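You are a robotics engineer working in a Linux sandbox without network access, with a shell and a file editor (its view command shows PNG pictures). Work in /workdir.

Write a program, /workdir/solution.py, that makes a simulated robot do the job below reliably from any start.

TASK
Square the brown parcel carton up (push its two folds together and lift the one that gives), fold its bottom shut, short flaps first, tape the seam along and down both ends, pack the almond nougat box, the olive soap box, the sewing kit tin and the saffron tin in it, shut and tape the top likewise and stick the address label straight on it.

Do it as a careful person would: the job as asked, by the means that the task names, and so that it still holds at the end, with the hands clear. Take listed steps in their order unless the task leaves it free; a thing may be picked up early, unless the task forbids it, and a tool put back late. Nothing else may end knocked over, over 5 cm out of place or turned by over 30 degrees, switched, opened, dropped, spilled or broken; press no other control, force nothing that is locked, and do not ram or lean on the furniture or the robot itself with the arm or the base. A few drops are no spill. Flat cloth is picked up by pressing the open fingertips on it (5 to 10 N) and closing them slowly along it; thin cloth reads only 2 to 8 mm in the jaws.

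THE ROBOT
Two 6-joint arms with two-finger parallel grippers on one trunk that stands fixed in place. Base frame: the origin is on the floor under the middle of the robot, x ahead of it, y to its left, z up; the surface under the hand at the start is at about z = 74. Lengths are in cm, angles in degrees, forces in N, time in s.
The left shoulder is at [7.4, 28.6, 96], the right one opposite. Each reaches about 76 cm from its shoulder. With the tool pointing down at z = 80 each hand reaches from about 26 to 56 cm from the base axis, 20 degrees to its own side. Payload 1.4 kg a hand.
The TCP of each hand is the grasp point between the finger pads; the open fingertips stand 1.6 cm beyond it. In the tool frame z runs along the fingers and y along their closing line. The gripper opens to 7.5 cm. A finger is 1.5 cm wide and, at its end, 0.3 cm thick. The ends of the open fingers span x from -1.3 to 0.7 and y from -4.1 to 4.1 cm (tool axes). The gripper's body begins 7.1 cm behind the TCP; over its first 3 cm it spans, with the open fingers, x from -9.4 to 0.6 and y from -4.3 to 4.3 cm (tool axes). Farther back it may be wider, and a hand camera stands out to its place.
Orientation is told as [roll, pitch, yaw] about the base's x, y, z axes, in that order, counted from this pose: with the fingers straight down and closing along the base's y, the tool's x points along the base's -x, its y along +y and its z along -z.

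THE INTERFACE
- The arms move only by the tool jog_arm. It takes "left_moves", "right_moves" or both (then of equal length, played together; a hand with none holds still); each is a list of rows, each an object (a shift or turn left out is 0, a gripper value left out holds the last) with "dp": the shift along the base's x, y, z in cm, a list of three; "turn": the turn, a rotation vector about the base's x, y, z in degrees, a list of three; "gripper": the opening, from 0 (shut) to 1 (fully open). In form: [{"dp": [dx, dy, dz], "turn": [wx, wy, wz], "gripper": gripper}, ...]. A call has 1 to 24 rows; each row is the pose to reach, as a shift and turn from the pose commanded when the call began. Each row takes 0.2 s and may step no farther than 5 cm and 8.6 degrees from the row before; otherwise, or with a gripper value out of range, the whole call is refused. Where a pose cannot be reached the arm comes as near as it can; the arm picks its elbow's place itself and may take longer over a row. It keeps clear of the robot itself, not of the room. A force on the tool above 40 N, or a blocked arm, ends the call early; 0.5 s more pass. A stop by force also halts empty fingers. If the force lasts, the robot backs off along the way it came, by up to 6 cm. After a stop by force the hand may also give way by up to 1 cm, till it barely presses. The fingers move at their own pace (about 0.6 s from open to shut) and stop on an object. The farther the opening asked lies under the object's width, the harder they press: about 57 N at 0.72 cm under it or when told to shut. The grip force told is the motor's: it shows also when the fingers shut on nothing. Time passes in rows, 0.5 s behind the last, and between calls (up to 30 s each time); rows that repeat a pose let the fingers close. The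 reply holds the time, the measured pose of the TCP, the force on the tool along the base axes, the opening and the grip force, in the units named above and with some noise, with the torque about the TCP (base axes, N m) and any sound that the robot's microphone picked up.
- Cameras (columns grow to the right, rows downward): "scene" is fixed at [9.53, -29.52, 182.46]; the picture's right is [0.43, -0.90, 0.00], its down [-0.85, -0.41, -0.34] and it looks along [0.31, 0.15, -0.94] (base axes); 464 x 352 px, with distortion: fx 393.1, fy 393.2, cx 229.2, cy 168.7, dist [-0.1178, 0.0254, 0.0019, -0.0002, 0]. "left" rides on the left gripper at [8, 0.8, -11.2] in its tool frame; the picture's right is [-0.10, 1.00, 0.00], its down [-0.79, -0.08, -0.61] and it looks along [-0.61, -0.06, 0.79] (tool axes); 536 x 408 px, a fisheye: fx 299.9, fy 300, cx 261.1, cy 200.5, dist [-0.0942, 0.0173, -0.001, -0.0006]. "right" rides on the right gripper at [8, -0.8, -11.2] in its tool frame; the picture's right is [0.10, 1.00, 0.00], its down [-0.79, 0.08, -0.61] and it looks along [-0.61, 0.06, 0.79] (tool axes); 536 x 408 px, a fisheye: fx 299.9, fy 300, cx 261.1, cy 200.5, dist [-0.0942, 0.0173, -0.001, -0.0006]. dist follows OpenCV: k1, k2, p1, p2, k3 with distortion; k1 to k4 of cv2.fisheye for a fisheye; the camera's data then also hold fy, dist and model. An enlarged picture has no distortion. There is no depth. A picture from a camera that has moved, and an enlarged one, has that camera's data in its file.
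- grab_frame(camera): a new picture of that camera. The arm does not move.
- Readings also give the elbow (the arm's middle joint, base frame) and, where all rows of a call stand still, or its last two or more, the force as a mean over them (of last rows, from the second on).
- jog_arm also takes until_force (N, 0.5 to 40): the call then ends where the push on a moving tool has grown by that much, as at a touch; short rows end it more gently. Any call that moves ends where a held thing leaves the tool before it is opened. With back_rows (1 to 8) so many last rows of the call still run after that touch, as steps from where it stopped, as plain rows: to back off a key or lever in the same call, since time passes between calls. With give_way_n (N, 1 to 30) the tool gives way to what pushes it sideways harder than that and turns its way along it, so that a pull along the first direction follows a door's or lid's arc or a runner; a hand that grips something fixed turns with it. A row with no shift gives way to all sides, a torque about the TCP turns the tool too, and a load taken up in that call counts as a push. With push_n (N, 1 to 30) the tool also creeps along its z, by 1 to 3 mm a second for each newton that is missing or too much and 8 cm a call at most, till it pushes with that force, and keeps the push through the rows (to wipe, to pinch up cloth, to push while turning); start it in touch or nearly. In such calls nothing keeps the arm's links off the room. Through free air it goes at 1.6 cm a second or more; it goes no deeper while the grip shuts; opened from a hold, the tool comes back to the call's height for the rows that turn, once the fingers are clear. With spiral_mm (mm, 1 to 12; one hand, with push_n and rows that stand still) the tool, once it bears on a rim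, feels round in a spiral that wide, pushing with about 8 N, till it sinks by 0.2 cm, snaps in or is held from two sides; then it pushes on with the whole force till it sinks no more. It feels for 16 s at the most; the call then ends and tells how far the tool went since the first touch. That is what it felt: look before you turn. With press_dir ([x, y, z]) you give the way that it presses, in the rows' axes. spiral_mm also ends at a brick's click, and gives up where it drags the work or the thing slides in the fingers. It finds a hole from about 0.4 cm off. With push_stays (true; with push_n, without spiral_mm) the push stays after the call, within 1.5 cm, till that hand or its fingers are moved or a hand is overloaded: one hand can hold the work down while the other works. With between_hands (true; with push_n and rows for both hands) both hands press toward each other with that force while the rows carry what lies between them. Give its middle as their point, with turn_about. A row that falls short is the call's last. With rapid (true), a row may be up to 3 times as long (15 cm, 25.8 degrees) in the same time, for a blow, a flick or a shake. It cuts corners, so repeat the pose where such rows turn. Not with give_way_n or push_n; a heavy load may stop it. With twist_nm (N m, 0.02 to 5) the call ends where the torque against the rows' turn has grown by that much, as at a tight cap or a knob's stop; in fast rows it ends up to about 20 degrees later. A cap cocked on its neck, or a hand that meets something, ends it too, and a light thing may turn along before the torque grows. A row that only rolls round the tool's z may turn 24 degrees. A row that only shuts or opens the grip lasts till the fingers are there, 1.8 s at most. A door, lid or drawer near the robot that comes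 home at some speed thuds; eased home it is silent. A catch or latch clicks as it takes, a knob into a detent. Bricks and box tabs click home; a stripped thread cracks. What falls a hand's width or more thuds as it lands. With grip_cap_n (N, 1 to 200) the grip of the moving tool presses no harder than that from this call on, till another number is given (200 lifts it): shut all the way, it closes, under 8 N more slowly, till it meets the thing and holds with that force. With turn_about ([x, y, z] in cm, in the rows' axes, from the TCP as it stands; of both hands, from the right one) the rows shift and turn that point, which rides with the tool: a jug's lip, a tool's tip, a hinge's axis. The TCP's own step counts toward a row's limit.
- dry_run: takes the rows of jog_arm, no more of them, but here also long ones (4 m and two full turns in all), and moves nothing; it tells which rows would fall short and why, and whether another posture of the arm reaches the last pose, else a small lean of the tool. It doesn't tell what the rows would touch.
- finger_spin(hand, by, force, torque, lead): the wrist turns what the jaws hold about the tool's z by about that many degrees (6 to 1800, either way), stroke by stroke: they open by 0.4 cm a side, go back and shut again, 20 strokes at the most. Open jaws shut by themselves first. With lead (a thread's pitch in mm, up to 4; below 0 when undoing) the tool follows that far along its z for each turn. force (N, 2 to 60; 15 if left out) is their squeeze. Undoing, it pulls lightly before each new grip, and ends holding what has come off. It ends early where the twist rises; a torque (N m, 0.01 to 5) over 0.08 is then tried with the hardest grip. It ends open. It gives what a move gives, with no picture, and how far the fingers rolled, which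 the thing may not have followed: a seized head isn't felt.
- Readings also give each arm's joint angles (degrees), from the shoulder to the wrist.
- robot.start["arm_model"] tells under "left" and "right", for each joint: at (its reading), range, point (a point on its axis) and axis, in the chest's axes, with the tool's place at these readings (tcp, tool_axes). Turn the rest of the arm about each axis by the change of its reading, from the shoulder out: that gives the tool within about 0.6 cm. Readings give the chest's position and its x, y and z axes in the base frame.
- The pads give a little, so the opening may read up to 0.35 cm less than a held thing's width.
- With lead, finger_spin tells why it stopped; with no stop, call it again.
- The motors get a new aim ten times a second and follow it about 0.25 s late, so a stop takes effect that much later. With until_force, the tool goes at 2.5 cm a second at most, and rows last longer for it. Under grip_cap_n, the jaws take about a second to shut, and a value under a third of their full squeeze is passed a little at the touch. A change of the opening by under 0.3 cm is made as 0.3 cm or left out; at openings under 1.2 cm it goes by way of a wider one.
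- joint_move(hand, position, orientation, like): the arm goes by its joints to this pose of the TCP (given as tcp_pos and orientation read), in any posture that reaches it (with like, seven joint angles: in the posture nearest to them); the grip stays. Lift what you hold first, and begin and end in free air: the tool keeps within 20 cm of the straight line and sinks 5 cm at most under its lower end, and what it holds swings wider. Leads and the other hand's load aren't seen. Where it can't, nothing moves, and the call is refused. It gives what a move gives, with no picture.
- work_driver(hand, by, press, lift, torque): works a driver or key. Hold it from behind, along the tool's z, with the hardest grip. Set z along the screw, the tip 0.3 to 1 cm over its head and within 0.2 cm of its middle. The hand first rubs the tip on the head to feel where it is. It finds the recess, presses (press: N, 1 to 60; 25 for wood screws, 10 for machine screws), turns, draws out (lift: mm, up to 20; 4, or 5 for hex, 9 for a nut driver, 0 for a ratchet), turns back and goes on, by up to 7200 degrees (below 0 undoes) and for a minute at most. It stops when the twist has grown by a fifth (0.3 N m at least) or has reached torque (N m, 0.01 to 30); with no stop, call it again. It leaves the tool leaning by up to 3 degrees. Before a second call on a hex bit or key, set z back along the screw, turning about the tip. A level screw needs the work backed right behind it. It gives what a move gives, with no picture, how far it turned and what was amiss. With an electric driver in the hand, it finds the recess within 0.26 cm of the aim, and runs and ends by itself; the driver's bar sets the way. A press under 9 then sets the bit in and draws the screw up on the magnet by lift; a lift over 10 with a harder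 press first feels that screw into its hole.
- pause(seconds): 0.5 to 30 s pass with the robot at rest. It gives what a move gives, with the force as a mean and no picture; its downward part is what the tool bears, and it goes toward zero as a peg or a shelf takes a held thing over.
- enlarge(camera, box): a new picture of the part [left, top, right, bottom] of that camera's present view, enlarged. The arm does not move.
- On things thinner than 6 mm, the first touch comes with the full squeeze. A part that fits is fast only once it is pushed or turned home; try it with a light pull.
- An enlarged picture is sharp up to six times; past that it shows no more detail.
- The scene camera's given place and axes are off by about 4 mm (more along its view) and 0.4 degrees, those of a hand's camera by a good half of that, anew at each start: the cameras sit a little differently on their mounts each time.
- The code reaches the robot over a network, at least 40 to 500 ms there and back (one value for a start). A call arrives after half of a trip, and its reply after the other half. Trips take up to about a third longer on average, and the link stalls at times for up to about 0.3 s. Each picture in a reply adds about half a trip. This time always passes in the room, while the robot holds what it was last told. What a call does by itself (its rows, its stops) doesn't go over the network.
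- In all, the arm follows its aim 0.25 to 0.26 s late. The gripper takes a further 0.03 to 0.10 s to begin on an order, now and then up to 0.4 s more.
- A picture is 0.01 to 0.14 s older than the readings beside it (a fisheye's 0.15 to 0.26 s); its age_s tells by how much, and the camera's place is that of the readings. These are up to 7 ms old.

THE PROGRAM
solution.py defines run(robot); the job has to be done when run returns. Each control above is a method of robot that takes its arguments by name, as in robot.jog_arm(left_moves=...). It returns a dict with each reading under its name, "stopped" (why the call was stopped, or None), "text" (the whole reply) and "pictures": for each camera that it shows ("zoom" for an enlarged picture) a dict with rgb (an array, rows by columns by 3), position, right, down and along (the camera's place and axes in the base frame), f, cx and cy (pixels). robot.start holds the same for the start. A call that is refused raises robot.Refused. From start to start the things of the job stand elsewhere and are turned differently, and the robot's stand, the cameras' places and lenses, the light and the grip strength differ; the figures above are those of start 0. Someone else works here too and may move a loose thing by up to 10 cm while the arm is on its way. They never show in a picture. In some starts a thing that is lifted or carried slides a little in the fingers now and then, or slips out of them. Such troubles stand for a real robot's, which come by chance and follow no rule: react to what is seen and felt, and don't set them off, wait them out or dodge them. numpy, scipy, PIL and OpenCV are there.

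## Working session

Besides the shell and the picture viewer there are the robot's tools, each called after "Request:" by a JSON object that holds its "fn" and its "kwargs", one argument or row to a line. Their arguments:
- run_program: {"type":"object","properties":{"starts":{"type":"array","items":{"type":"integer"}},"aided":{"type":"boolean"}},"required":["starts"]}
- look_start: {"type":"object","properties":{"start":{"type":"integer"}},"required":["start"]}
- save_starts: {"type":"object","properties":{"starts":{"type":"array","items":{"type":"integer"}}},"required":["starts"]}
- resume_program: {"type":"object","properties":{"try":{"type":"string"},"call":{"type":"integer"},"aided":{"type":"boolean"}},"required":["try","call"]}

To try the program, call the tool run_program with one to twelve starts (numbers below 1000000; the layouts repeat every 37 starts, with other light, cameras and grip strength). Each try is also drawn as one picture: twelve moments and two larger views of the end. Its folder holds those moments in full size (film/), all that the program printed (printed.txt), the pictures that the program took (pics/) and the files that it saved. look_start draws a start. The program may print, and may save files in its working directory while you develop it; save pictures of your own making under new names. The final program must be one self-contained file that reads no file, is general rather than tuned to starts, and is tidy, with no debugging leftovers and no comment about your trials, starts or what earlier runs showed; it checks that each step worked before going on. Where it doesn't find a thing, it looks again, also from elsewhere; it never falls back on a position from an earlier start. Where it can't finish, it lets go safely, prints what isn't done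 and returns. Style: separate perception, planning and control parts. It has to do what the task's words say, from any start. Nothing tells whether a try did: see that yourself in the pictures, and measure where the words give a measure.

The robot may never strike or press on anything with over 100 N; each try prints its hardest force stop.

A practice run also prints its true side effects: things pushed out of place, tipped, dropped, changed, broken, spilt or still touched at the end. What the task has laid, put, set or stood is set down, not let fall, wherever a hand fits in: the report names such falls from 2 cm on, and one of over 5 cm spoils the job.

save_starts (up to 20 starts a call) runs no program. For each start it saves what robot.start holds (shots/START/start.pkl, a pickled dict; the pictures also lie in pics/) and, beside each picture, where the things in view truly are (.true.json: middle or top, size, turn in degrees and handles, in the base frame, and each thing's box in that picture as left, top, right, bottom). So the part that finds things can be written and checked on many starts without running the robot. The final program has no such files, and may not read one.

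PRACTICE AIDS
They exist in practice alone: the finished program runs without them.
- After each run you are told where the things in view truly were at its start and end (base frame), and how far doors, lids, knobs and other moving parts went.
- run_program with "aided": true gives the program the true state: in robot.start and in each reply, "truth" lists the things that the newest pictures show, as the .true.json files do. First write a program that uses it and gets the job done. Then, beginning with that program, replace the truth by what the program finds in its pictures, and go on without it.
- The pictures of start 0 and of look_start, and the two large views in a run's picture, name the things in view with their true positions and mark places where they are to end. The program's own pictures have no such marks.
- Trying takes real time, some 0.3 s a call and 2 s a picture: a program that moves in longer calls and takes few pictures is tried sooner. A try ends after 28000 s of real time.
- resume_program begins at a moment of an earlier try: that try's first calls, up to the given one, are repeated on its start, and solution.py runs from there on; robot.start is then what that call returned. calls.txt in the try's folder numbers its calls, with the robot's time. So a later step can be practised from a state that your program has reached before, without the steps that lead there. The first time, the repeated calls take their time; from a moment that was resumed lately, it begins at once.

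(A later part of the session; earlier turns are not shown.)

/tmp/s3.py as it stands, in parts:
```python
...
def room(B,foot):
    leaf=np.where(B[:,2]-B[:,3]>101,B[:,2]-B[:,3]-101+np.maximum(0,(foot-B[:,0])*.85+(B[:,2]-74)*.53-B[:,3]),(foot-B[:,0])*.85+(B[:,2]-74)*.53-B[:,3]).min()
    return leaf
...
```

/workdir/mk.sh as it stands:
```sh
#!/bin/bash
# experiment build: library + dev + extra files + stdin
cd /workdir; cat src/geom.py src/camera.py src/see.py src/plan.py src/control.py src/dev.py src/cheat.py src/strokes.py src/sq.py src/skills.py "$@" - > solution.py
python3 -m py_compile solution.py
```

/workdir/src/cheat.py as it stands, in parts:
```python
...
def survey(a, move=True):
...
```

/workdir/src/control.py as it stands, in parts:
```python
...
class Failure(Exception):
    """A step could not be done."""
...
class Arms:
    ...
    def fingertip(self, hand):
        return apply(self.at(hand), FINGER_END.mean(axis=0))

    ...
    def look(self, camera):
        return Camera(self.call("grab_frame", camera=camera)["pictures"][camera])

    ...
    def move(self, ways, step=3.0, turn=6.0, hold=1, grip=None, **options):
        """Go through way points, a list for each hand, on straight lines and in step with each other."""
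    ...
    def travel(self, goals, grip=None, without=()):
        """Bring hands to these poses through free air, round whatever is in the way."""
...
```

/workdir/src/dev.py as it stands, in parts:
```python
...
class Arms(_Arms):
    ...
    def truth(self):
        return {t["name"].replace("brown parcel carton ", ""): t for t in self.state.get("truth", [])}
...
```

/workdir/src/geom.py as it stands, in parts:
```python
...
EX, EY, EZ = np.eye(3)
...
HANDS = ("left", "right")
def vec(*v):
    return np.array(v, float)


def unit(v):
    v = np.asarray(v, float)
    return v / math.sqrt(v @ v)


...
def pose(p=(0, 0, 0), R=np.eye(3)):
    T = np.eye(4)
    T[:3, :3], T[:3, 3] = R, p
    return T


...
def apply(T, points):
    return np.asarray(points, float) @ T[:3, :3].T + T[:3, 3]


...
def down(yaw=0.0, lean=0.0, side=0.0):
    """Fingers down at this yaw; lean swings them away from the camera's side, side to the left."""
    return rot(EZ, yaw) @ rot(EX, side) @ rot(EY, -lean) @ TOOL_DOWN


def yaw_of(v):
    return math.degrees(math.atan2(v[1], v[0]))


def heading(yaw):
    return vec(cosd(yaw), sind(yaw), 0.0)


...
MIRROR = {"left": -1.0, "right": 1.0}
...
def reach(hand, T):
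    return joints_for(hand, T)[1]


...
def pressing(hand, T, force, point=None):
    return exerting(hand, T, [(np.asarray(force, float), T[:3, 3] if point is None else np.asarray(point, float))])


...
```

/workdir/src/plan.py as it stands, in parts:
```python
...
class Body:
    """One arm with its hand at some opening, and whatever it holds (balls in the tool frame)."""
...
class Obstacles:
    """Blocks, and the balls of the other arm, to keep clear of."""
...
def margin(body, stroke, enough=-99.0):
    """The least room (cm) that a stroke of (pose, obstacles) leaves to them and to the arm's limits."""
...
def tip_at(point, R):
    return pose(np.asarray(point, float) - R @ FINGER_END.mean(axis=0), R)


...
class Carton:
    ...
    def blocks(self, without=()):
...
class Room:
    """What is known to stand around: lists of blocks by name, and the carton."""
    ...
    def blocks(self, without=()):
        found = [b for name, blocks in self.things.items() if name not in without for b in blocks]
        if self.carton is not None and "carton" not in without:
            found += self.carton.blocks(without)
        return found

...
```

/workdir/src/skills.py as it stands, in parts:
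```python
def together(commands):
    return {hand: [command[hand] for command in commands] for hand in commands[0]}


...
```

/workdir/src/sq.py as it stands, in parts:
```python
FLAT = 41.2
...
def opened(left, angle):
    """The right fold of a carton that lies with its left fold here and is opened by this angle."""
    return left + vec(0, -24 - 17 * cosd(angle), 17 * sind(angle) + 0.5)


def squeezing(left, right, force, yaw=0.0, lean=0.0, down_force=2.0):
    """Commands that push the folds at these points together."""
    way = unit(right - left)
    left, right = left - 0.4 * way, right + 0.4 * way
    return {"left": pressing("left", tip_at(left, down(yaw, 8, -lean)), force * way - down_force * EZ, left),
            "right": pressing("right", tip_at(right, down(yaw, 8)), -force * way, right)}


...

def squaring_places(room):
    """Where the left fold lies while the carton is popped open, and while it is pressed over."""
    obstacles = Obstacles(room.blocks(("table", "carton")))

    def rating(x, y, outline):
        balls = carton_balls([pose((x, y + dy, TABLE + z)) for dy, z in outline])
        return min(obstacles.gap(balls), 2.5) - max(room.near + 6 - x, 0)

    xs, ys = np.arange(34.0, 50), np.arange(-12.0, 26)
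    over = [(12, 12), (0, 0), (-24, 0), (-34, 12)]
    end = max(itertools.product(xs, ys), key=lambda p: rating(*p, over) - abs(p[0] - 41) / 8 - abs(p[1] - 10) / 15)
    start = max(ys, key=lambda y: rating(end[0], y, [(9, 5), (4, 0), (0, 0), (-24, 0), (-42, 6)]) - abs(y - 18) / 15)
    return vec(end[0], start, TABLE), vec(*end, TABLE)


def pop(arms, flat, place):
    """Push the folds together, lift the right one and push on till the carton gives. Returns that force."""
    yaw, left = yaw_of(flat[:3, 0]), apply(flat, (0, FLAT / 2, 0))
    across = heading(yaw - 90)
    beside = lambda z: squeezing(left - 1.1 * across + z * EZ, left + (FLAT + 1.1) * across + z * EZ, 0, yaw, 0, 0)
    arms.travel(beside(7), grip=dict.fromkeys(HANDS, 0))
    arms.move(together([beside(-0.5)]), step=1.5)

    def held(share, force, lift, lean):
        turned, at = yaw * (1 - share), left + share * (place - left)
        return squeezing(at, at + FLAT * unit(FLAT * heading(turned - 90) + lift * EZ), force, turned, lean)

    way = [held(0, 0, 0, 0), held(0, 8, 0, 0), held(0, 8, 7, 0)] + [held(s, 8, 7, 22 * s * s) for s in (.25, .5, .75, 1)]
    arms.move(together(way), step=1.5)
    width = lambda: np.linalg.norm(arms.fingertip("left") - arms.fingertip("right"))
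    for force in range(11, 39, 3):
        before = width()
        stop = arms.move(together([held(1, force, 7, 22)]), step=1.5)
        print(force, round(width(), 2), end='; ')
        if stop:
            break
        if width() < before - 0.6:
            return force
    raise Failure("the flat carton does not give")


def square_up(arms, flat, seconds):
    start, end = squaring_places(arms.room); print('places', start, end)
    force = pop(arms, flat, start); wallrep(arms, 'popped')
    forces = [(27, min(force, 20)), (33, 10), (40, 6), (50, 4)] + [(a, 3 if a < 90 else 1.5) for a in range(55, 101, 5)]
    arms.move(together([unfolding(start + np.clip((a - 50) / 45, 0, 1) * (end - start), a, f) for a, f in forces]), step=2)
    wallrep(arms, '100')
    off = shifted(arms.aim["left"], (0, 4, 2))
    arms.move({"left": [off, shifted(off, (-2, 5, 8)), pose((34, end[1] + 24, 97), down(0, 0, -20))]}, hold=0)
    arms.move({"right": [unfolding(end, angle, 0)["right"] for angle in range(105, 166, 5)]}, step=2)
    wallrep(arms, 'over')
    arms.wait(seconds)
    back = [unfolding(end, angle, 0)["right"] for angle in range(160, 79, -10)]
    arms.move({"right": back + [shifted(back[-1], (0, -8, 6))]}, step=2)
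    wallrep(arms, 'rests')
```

Request:
{"fn": "run_program", "kwargs": {
  "starts": [7,16,31,22],
  "aided": true
}}

```text
start 7: the program ran to its end; ended at 76 s after 19 calls; force stops 0; side effects: parcel back is still touched; picture: runs/094_start7/film.png
truly, at the start (base frame, cm): brown parcel carton middle [46.0, 4.5, 74.2], turned -90.0 degrees; almond nougat box middle [60.4, -43.7, 75.3], turned -1.0 degrees; brown parcel carton inside top [41.5, 4.5, 82.8], turned -90.0 degrees; olive soap box middle [39.0, -31.2, 75.7], turned -88.0 degrees; sewing kit tin middle [51.2, -30.5, 75.2], turned -71.0 degrees; saffron tin middle [36.4, -46.7, 75.2], turned -98.0 degrees; address label middle [50.5, 42.5, 81.5], turned -90.0 degrees; drawer front panel middle [38.3, -70.0, 77.6], turned -90.0 degrees; softener insert middle [42.5, -53.6, 75.9], turned -87.0 degrees; label feeder middle [53.1, 42.5, 77.7], turned -90.0 degrees; liquid detergent gate middle [55.0, -54.0, 76.8], turned -85.0 degrees; red tape gun middle [49.4, 26.5, 76.9], turned 0.0 degrees; soap drawer body middle [54.6, -70.0, 76.4], turned -90.0 degrees; bleach insert middle [41.5, -85.9, 75.9], turned -94.0 degrees; brown parcel carton left bottom flap middle [37.0, 8.0, 74.9], turned to 0.0 degrees (shut 90.0, open 0.0); brown parcel carton left wall middle [46.0, 8.0, 74.9], turned to 2.0 degrees (shut 90.0, open 0.0)
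truly, at the end (base frame, cm): brown parcel carton middle [41.6, 4.3, 74.2], turned -89.0 degrees; almond nougat box middle [60.4, -43.7, 75.3], turned -1.0 degrees; brown parcel carton inside top [37.1, 4.3, 82.8], turned -89.0 degrees; olive soap box middle [39.0, -31.2, 75.7], turned -88.0 degrees; sewing kit tin middle [51.2, -30.5, 75.2], turned -71.0 degrees; saffron tin middle [36.4, -46.7, 75.2], turned -98.0 degrees; address label middle [50.5, 42.5, 81.5], turned -90.0 degrees; brown parcel carton right wall middle [41.8, -2.6, 81.2], turned to 127.2 degrees (shut 90.0, open 0.0); brown parcel carton right bottom flap middle [32.8, -2.9, 81.2], turned to -0.0 degrees (shut 90.0, open 0.0); brown parcel carton right top flap middle [50.7, -2.5, 81.2], turned to -0.0 degrees (shut 90.0, open 0.0); brown parcel carton front bottom flap middle [32.2, 4.1, 74.2], turned to 0.4 degrees (shut 90.0, open 0.0); brown parcel carton front top flap middle [51.0, 4.6, 74.2], turned to 1.0 degrees (shut 90.0, open 0.0); brown parcel carton back wall middle [41.4, 14.6, 88.1], turned to 52.8 degrees (shut 90.0, open 0.0); brown parcel carton back bottom flap middle [32.0, 14.4, 88.1], turned to 0.0 degrees (shut 90.0, open 0.0); brown parcel carton left bottom flap middle [32.2, 21.4, 81.0], turned to -0.1 degrees (shut 90.0, open 0.0); brown parcel carton back top flap middle [50.7, 14.8, 88.1], turned to 0.0 degrees (shut 90.0, open 0.0)
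truly, parts that move: brown parcel carton left bottom flap turns from 90 (shut) to 0 (open) degrees: 0 at the start, -0.1 to 0 on the way, -0.1 at the end; brown parcel carton left wall turns from 90 (shut) to 0 (open) degrees: 2 at the start, 2 to 127.2 on the way, 127.2 at the end; brown parcel carton front bottom flap turns from 90 (shut) to 0 (open) degrees: 0 at the start, 0 to 0.5 on the way, 0.4 at the end; brown parcel carton right wall turns from 90 (shut) to 0 (open) degrees: 2 at the start, 2 to 127.2 on the way, 127.2 at the end; brown parcel carton right bottom flap turns from 90 (shut) to 0 (open) degrees: -0 at the start, -0 to -0 on the way, -0 at the end; brown parcel carton back wall turns from 90 (shut) to 0 (open) degrees: 178 at the start, 52.8 to 178 on the way, 52.8 at the end; brown parcel carton left top flap turns from 90 (shut) to 0 (open) degrees: 0 at the start, 0 to 0 on the way, -0 at the end; brown parcel carton back bottom flap turns from 90 (shut) to 0 (open) degrees: 0 at the start, 0 to 0 on the way, 0 at the end
bounds [26.5 53.6 72.1 18.2] flat [46. -4.] 0.0 gun [49.4 26.5]
places [41. 11. 74.] [41. 10. 74.]
11 39.89; 14 39.66; 17 39.48; 20 38.51; [10] popped 24.2 [37.0, -0.6, 82.9] -93.0
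[12] 100 91.3 [36.8, -1.1, 83.1] -89.0
  !! reach 13 right -6.0 [ 47.  67.  32.  94. 126.  46.]
  SHORT 14 right row 5 (row 5: joint 4 at its end (1 is at the shoulder); short by 0.8 cm and 0.0 degrees)
[15] over 119.6 [37.1, -0.5, 82.8] -87.0
  !! reach 17 right -6.0 [ 47.  67.  32.  94. 126.  46.]
  SHORT 18 right row 12 (row 12: joint 4 at its end (1 is at the shoulder); short by 0.7 cm and 2.0 degrees)
[19] rests 127.2 [37.1, 4.3, 82.8] -89.0

start 16: the program ran to its end; ended at 76 s after 16 calls; force stops 0; side effects: none; picture: runs/094_start16/film.png
truly, at the start (base frame, cm): almond nougat box middle [37.7, -38.0, 75.3], turned -85.0 degrees; brown parcel carton inside top [38.5, 6.8, 82.8], turned -109.0 degrees; olive soap box middle [28.8, -24.1, 75.7], turned -113.0 degrees; sewing kit tin middle [58.4, -11.9, 75.2], turned -151.0 degrees; saffron tin middle [57.2, -32.3, 75.2], turned -121.0 degrees; address label middle [46.3, 48.6, 81.5], turned -115.0 degrees; brown parcel carton back wall middle [37.1, -10.8, 75.2], turned to 178.0 degrees (shut 90.0, open 0.0); brown parcel carton back top flap middle [46.0, -13.8, 75.2], turned to 0.0 degrees (shut 90.0, open 0.0); brown parcel carton back bottom flap middle [28.3, -7.7, 75.2], turned to 0.0 degrees (shut 90.0, open 0.0); brown parcel carton left bottom flap middle [35.3, 11.6, 74.9], turned to 0.0 degrees (shut 90.0, open 0.0); brown parcel carton front bottom flap middle [33.8, 8.4, 74.2], turned to 0.0 degrees (shut 90.0, open 0.0); brown parcel carton left wall middle [43.8, 8.6, 74.9], turned to 2.0 degrees (shut 90.0, open 0.0); brown parcel carton front top flap middle [51.6, 2.2, 74.2], turned to 0.0 degrees (shut 90.0, open 0.0); brown parcel carton left top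 flap middle [52.3, 5.7, 74.9], turned to 0.0 degrees (shut 90.0, open 0.0); red tape gun middle [45.6, 31.1, 76.9], turned -2.0 degrees; softener insert middle [37.5, -48.6, 75.9], turned -87.0 degrees
truly, at the end (base frame, cm): brown parcel carton middle [37.7, 0.3, 74.2], turned -100.0 degrees; almond nougat box middle [37.7, -38.0, 75.3], turned -85.0 degrees; brown parcel carton inside top [33.3, 1.0, 82.9], turned -100.0 degrees; olive soap box middle [27.8, -30.2, 75.7], turned -100.0 degrees; sewing kit tin middle [58.4, -11.9, 75.2], turned -151.0 degrees; saffron tin middle [57.2, -32.3, 75.2], turned -121.0 degrees; address label middle [46.3, 48.6, 81.5], turned -115.0 degrees; brown parcel carton left wall middle [38.3, 3.7, 74.9], turned to 2.0 degrees (shut 90.0, open 0.0); brown parcel carton front top flap middle [46.9, -1.4, 74.2], turned to -0.0 degrees (shut 90.0, open 0.0); brown parcel carton front bottom flap middle [28.4, 1.9, 74.2], turned to -0.0 degrees (shut 90.0, open 0.0); brown parcel carton left top flap middle [47.1, 2.1, 74.9], turned to 0.0 degrees (shut 90.0, open 0.0); brown parcel carton left bottom flap middle [29.4, 5.3, 74.9], turned to 0.0 degrees (shut 90.0, open 0.0); brown parcel carton back wall middle [34.7, -16.5, 75.2], turned to 178.0 degrees (shut 90.0, open 0.0); brown parcel carton back top flap middle [43.9, -18.1, 75.2], turned to 0.0 degrees (shut 90.0, open 0.0); brown parcel carton back bottom flap middle [25.4, -14.8, 75.2], turned to 0.0 degrees (shut 90.0, open 0.0); red tape gun middle [45.6, 31.1, 76.9], turned -2.0 degrees
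truly, parts that move: brown parcel carton back wall turns from 90 (shut) to 0 (open) degrees: 178 at the start, 178 to 178 on the way, 178 at the end; brown parcel carton back top flap turns from 90 (shut) to 0 (open) degrees: 0 at the start, 0 to 0 on the way, 0 at the end; brown parcel carton back bottom flap turns from 90 (shut) to 0 (open) degrees: 0 at the start, 0 to 0 on the way, 0 at the end; brown parcel carton left bottom flap turns from 90 (shut) to 0 (open) degrees: 0 at the start, 0 to 0 on the way, 0 at the end; brown parcel carton front bottom flap turns from 90 (shut) to 0 (open) degrees: 0 at the start, 0 to 0 on the way, -0 at the end; brown parcel carton left wall turns from 90 (shut) to 0 (open) degrees: 2 at the start, 2 to 2 on the way, 2 at the end; brown parcel carton front top flap turns from 90 (shut) to 0 (open) degrees: 0 at the start, 0 to 0 on the way, -0 at the end; brown parcel carton left top flap turns from 90 (shut) to 0 (open) degrees: 0 at the start, 0 to 0 on the way, 0 at the end
bounds [21.4 56.9 65.8 22.4] flat [39.99 -2.7 ] -19.0 gun [45.6 31.1]
places [38. 16. 74.] [38. 11. 74.]
11 32.73; [7] popped 2.0 [33.2, 0.7, 83.4] -100.0
[9] 100 2.0 [33.3, 1.0, 82.9] -100.0
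  !! reach 10 right -3.3 [ 50.  62.  42.  91. 125.  50.]
  SHORT 11 right row 6 (row 6: joint 4 at its end (1 is at the shoulder); short by 1.7 cm and 0.0 degrees)
[12] over 2.0 [33.3, 1.0, 82.9] -100.0
  !! reach 14 right -3.3 [ 50.  62.  42.  91. 125.  50.]
  SHORT 15 right row 12 (row 12: joint 4 at its end (1 is at the shoulder); short by 0.6 cm and 2.0 degrees)
[16] rests 2.0 [33.3, 1.0, 82.9] -100.0

start 31: the program ran to its end; ended at 81 s after 18 calls; force stops 0; side effects: none; picture: runs/094_start31/film.png
truly, at the start (base frame, cm): almond nougat box middle [37.5, -51.5, 75.3], turned 94.0 degrees; brown parcel carton inside top [49.9, -6.8, 82.8], turned -104.0 degrees; olive soap box middle [42.0, -40.9, 75.7], turned -154.0 degrees; sewing kit tin middle [53.0, -41.0, 75.2], turned -92.0 degrees; saffron tin middle [63.6, -48.2, 75.2], turned -65.0 degrees; address label middle [41.2, 34.2, 81.5], turned -112.0 degrees; brown parcel carton left bottom flap middle [46.3, -2.3, 74.9], turned to 0.0 degrees (shut 90.0, open 0.0); brown parcel carton front bottom flap middle [45.1, -5.6, 74.2], turned to 0.0 degrees (shut 90.0, open 0.0); brown parcel carton back bottom flap middle [41.0, -22.1, 75.2], turned to 0.0 degrees (shut 90.0, open 0.0); brown parcel carton left wall middle [55.0, -4.4, 74.9], turned to 2.0 degrees (shut 90.0, open 0.0); red tape gun middle [52.3, 16.0, 76.9], turned 6.0 degrees; brown parcel carton right bottom flap middle [40.5, -25.6, 74.5], turned to -0.0 degrees (shut 90.0, open 0.0); softener insert middle [42.5, -63.6, 75.9], turned -87.0 degrees; label feeder middle [43.6, 33.2, 77.7], turned -112.0 degrees; brown parcel carton back wall middle [50.1, -24.3, 75.2], turned to 178.0 degrees (shut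 90.0, open 0.0); drawer front panel middle [38.3, -80.0, 77.6], turned -90.0 degrees
truly, at the end (base frame, cm): almond nougat box middle [37.5, -51.5, 75.3], turned 94.0 degrees; brown parcel carton inside top [49.9, -6.8, 82.8], turned -104.0 degrees; olive soap box middle [42.0, -40.9, 75.7], turned -154.0 degrees; sewing kit tin middle [53.0, -41.0, 75.2], turned -92.0 degrees; saffron tin middle [63.6, -48.2, 75.2], turned -65.0 degrees; address label middle [41.2, 34.2, 81.5], turned -112.0 degrees; label feeder middle [43.6, 33.2, 77.7], turned -112.0 degrees; brown parcel carton right bottom flap middle [40.5, -25.6, 74.5], turned to -0.0 degrees (shut 90.0, open 0.0); brown parcel carton back bottom flap middle [41.0, -22.1, 75.2], turned to 0.0 degrees (shut 90.0, open 0.0); brown parcel carton back wall middle [50.1, -24.3, 75.2], turned to 178.0 degrees (shut 90.0, open 0.0); brown parcel carton back top flap middle [59.2, -26.6, 75.2], turned to 0.0 degrees (shut 90.0, open 0.0); red tape gun middle [52.3, 16.0, 76.9], turned 6.0 degrees; brown parcel carton front bottom flap middle [45.1, -5.6, 74.2], turned to 0.0 degrees (shut 90.0, open 0.0); softener insert middle [42.5, -63.6, 75.9], turned -87.0 degrees; brown parcel carton left bottom flap middle [46.3, -2.3, 74.9], turned to 0.0 degrees (shut 90.0, open 0.0); brown parcel carton left wall middle [55.0, -4.4, 74.9], turned to 2.0 degrees (shut 90.0, open 0.0)
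truly, parts that move: brown parcel carton left bottom flap turns from 90 (shut) to 0 (open) degrees: 0 at the start, 0 to 0 on the way, 0 at the end; brown parcel carton front bottom flap turns from 90 (shut) to 0 (open) degrees: 0 at the start, 0 to 0 on the way, 0 at the end; brown parcel carton back bottom flap turns from 90 (shut) to 0 (open) degrees: 0 at the start, 0 to 0 on the way, 0 at the end; brown parcel carton left wall turns from 90 (shut) to 0 (open) degrees: 2 at the start, 2 to 2 on the way, 2 at the end; brown parcel carton right bottom flap turns from 90 (shut) to 0 (open) degrees: -0 at the start, -0 to -0 on the way, -0 at the end; brown parcel carton back wall turns from 90 (shut) to 0 (open) degrees: 178 at the start, 178 to 178 on the way, 178 at the end; brown parcel carton back top flap turns from 90 (shut) to 0 (open) degrees: 0 at the start, 0 to 0 on the way, 0 at the end; brown parcel carton left top flap turns from 90 (shut) to 0 (open) degrees: 0 at the start, 0 to 0 on the way, 0 at the end
bounds [26.5 43.1 72.4 -0.1] flat [ 52.21 -16.14] -14.0 gun [52.3 16. ]
places [41.  1. 74.] [41.  2. 74.]
  !! reach 4 left -30.5 [25. 79. 14. 80. 92. 11.]
  SHORT 5 left  row 1 (row 1: the arm can't take that pose from this posture; short by 2.5 cm and 0.0 degrees)
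  !! reach 5 left -24.8 [25. 86. 14. 72. 92. 11.]
  SHORT 6 left  row 1 (row 1: the arm can't take that pose from this posture; short by 1.1 cm and 0.0 degrees)
  !! reach 6 left -26.3 [26. 87. 14. 73. 92. 12.]
  SHORT 7 left  row 1 (row 1: the arm can't take that pose from this posture; short by 1.2 cm and 0.0 degrees)
11 29.82; [9] popped 2.0 [49.9, -6.8, 82.8] -104.0
[11] 100 2.0 [49.9, -6.8, 82.8] -104.0
[14] over 2.0 [49.9, -6.8, 82.8] -104.0
[18] rests 2.0 [49.9, -6.8, 82.8] -104.0

start 22: the program ran to its end; ended at 78 s after 16 calls; force stops 0; side effects: none; picture: runs/094_start22/film.png
truly, at the start (base frame, cm): almond nougat box middle [21.7, -51.0, 75.3], turned -176.0 degrees; brown parcel carton inside top [33.4, -0.5, 82.8], turned -82.0 degrees; olive soap box middle [34.6, -35.3, 75.7], turned 50.0 degrees; sewing kit tin middle [55.5, -34.3, 75.2], turned -117.0 degrees; saffron tin middle [41.5, -45.6, 75.2], turned -112.0 degrees; address label middle [32.8, 36.0, 81.5], turned -89.0 degrees; brown parcel carton left bottom flap middle [28.4, 2.3, 74.9], turned to 0.0 degrees (shut 90.0, open 0.0); brown parcel carton front bottom flap middle [28.5, -1.2, 74.2], turned to 0.0 degrees (shut 90.0, open 0.0); brown parcel carton left wall middle [37.3, 3.5, 74.9], turned to 2.0 degrees (shut 90.0, open 0.0); brown parcel carton back bottom flap middle [30.7, -18.0, 75.2], turned to 0.0 degrees (shut 90.0, open 0.0); brown parcel carton back wall middle [40.0, -16.8, 75.2], turned to 178.0 degrees (shut 90.0, open 0.0); brown parcel carton left top flap middle [46.2, 4.7, 74.9], turned to 0.0 degrees (shut 90.0, open 0.0); brown parcel carton front top flap middle [47.1, 1.3, 74.2], turned to 0.0 degrees (shut 90.0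, open 0.0); red tape gun middle [36.3, 21.6, 76.9], turned 1.0 degrees; brown parcel carton back top flap middle [49.3, -15.6, 75.2], turned to 0.0 degrees (shut 90.0, open 0.0); softener insert middle [32.5, -58.6, 75.9], turned -87.0 degrees
truly, at the end (base frame, cm): almond nougat box middle [21.7, -51.0, 75.3], turned -176.0 degrees; brown parcel carton inside top [37.4, -9.4, 84.3], turned -90.0 degrees; olive soap box middle [34.6, -35.3, 75.7], turned 50.0 degrees; sewing kit tin middle [55.5, -34.3, 75.2], turned -117.0 degrees; saffron tin middle [41.5, -45.6, 75.2], turned -112.0 degrees; address label middle [32.8, 36.0, 81.5], turned -89.0 degrees; brown parcel carton back wall middle [41.4, -26.9, 77.6], turned to 178.0 degrees (shut 90.0, open 0.0); label feeder middle [35.4, 36.1, 77.7], turned -89.0 degrees; brown parcel carton back bottom flap middle [32.1, -26.8, 78.0], turned to -0.2 degrees (shut 90.0, open 0.0); red tape gun middle [36.2, 23.0, 76.9], turned 5.0 degrees; brown parcel carton back top flap middle [50.8, -26.9, 77.2], turned to 0.1 degrees (shut 90.0, open 0.0); brown parcel carton front bottom flap middle [32.1, -9.9, 75.9], turned to -0.0 degrees (shut 90.0, open 0.0); brown parcel carton front top flap middle [50.8, -10.0, 75.1], turned to 0.8 degrees (shut 90.0, open 0.0); brown parcel carton left wall middle [41.5, -6.4, 75.9], turned to 2.0 degrees (shut 90.0, open 0.0); brown parcel carton left bottom flap middle [32.5, -6.4, 76.3], turned to 0.0 degrees (shut 90.0, open 0.0); brown parcel carton left top flap middle [50.5, -6.5, 75.6], turned to -0.9 degrees (shut 90.0, open 0.0)
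truly, parts that move: brown parcel carton left bottom flap turns from 90 (shut) to 0 (open) degrees: 0 at the start, 0 to 0 on the way, 0 at the end; brown parcel carton front bottom flap turns from 90 (shut) to 0 (open) degrees: 0 at the start, 0 to 0 on the way, -0 at the end; brown parcel carton left wall turns from 90 (shut) to 0 (open) degrees: 2 at the start, 2 to 2 on the way, 2 at the end; brown parcel carton back bottom flap turns from 90 (shut) to 0 (open) degrees: 0 at the start, -0.2 to 0 on the way, -0.2 at the end; brown parcel carton back wall turns from 90 (shut) to 0 (open) degrees: 178 at the start, 178 to 178 on the way, 178 at the end; brown parcel carton left top flap turns from 90 (shut) to 0 (open) degrees: 0 at the start, -0.9 to 0 on the way, -0.9 at the end; brown parcel carton front top flap turns from 90 (shut) to 0 (open) degrees: 0 at the start, 0 to 0.8 on the way, 0.8 at the end; brown parcel carton back top flap turns from 90 (shut) to 0 (open) degrees: 0 at the start, 0 to 0.1 on the way, 0.1 at the end
bounds [17.8 49.1 57.4  4.7] flat [39.04 -8.29] 8.0 gun [36.3 21.6]
places [41.  5. 74.] [41.  6. 74.]
11 31.18; [7] popped 2.0 [37.4, -9.4, 84.3] -90.0
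[9] 100 2.0 [37.4, -9.4, 84.3] -90.0
[12] over 2.0 [37.4, -9.4, 84.3] -90.0
[16] rests 2.0 [37.4, -9.4, 84.3] -90.0
```

```bash
cd /workdir && cat runs/094_start16/calls.txt | cut -c1-120 | head -20; ls runs/094_start16/film; python3 - <<'E'
import cv2,glob,numpy as np
rows=[]
for s in (16,22):
    fs=sorted(glob.glob(f'/workdir/runs/094_start{s}/film/*.png'))[1:5]
    rows.append(np.hstack([cv2.resize(cv2.imread(f),(464,352)) for f in fs]))
cv2.imwrite('/workdir/v/m.png',np.vstack(rows))
E
```

```text
1 4.9 s jog_arm
2 5.0 s grab_frame
3 14.3 s jog_arm
4 16.1 s jog_arm
5 20.6 s jog_arm
6 21.7 s jog_arm
7 21.9 s grab_frame
8 25.9 s jog_arm
9 26.0 s grab_frame
10 29.2 s jog_arm
11 31.1 s jog_arm
12 31.2 s grab_frame
13 62.0 s pause
14 72.7 s pause
15 75.7 s jog_arm
16 75.9 s grab_frame
00_0s.png
01_5s.png
02_14s.png
03_21s.png
04_22s.png
05_26s.png
06_31s.png
07_31s.png
08_62s.png
09_73s.png
10_76s.png
11_76s.png
```

View /workdir/v/m.png

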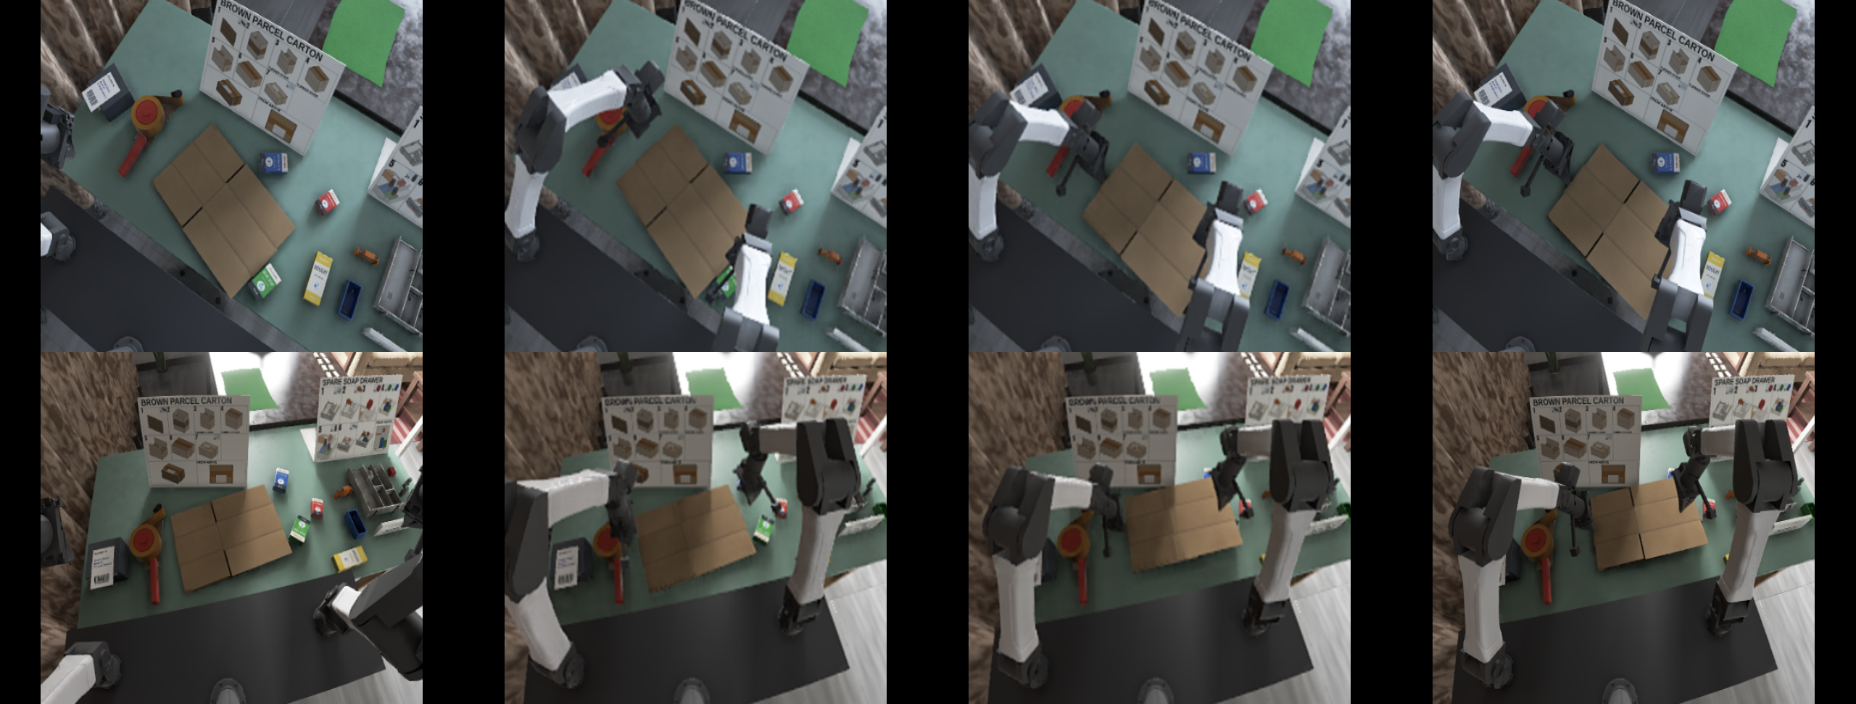

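```bash
cd /workdir && python3 - <<'E'
p='src/sq.py'; s=open(p).read()
a=s.index('def squeezing'); b=s.index('def squaring_places')
s=s[:a]+'''def reaching(hand, point, yaw=0.0, side=0.0, least=6.0):
    """Fingers as nearly down as the arm allows with its fingertips at this point."""
    leans = np.arange(least, 60, 2.0)
    spares = [min(reach(hand, tip_at(point, down(yaw, lean, side))), 9.0) for lean in leans]
    return down(yaw, leans[np.argmax(spares)], side)


def squeezing(left, right, force, yaw=0.0, leans=(0, 0), down_forces=(2, 0)):
    """Commands that push the folds at these points together."""
    way, commands = unit(right - left), {}
    for hand, fold, lean, bearing in zip(HANDS, (left, right), leans, down_forces):
        point = fold + 0.4 * MIRROR[hand] * way
        T = tip_at(point, reaching(hand, point, yaw, MIRROR[hand] * lean))
        commands[hand] = pressing(hand, T, -MIRROR[hand] * force * way - bearing * EZ, point)
    return commands


def unfolding(left, angle, force):
    """Commands that follow the carton as it opens; the right hand ends by pressing its corner over."""
    right = opened(left, angle)
    way = unit(right - left)
    behind = left + 0.4 * EY + np.interp(angle, (35, 50), (0, 1.3)) * EZ
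    R = reaching("right", right, 0, np.interp(angle, (0, 50, 100, 130, 170), (0, 5, -35, -35, -10)), 8 + min(angle, 100) / 10)
    return {"left": pressing("left", tip_at(behind, reaching("left", behind, 0, -np.interp(angle, (40, 100), (27, 48)))),
                             force * way - np.interp(angle, (30, 40), (1.5, 0)) * EZ, behind),
            "right": pressing("right", pose(right - R @ vec(-0.3, 0.6, 0), R),
                              -force * way - np.interp(angle, (80, 100), (0, 3)) * EZ, right)}


'''+s[b:]
a=s.index('def pop('); b=s.index('def square_up')
s=s[:a]+'''def foldrep(a, tag=''):
    a.look('scene'); T = a.truth(); w = T.get('back wall') or {}; c = T.get('inside', {})
    print(f'[{a.n}]', tag, w.get('now'), 'fold', w.get('pivot'), c.get('yaw'), 'tips', *[np.round(a.fingertip(h), 1) for h in HANDS], 'side', *[round(math.degrees(math.asin(a.at(h)[1, 2]))) for h in HANDS], 'F', *[np.round(a.force(h)) for h in HANDS])


def pop(arms, flat, place):
    """Push the folds together, lift the right one and push on till the carton gives. Returns that force."""
    yaw = yaw_of(flat[:3, 0])
    across, obstacles = heading(yaw - 90), Obstacles(arms.room.blocks(("table", "carton")))

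    def beside(offset, z):
        left = apply(flat, (offset, FLAT / 2 + 1.1, z))
        return squeezing(left, left + (FLAT + 2.2) * across, 0, yaw, down_forces=(0, 0))

    offset = max((0, -2, 2, -4, 4), key=lambda d: -abs(d) / 8 + min(1.0, *(
        margin(Body(hand), [(T, obstacles)]) for hand, T in beside(d, 0).items())))
    left, place = apply(flat, (offset, FLAT / 2, 0)), place + offset * EX
    print('offset', offset)
    arms.travel(beside(offset, 7), grip=dict.fromkeys(HANDS, 0))
    arms.move(together([beside(offset, -0.7)]), step=1.5); foldrep(arms, 'down')

    def held(share, force, lift, leans):
        turned, at = yaw * (1 - share), left + share * (place - left)
        return squeezing(at, at + FLAT * unit(FLAT * heading(turned - 90) + lift * EZ), force, turned, leans, (2, 2 * (lift == 0)))

    way = [held(0, 0, 0, (0, 0)), held(0, 9, 0, (0, 0)), held(0, 9, 3, (0, 8)), held(0, 9, 7, (0, 14))] + [held(s, 9, 7, (27 * s * s, 14)) for s in (.25, .5, .75, 1)]
    for k in range(0, 8, 2):
        arms.move(together(way[k:k + 2]), step=1.5); foldrep(arms)
    width = lambda: np.linalg.norm(arms.fingertip("left") - arms.fingertip("right"))
    for force in range(11, 39, 3):
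        before = width()
        stop = arms.move(together([held(1, force, 7, (27, max(17 - force, 0)))]), step=1.5)
        print(force, round(width(), 2), end='; ')
        if stop or width() < 37:
            break
        if width() < before - 0.6:
            foldrep(arms)
            return force
    foldrep(arms)
    raise Failure("the flat carton does not give")


'''+s[b:]
open(p,'w').write(s)
E
./mk.sh <<'E'
def run(robot):
    a=Arms(robot,Room())
    flat=survey(a)
    try: square_up(a,flat,40)
    except Failure as e: print(e)
E
```

```text
(no output)
```

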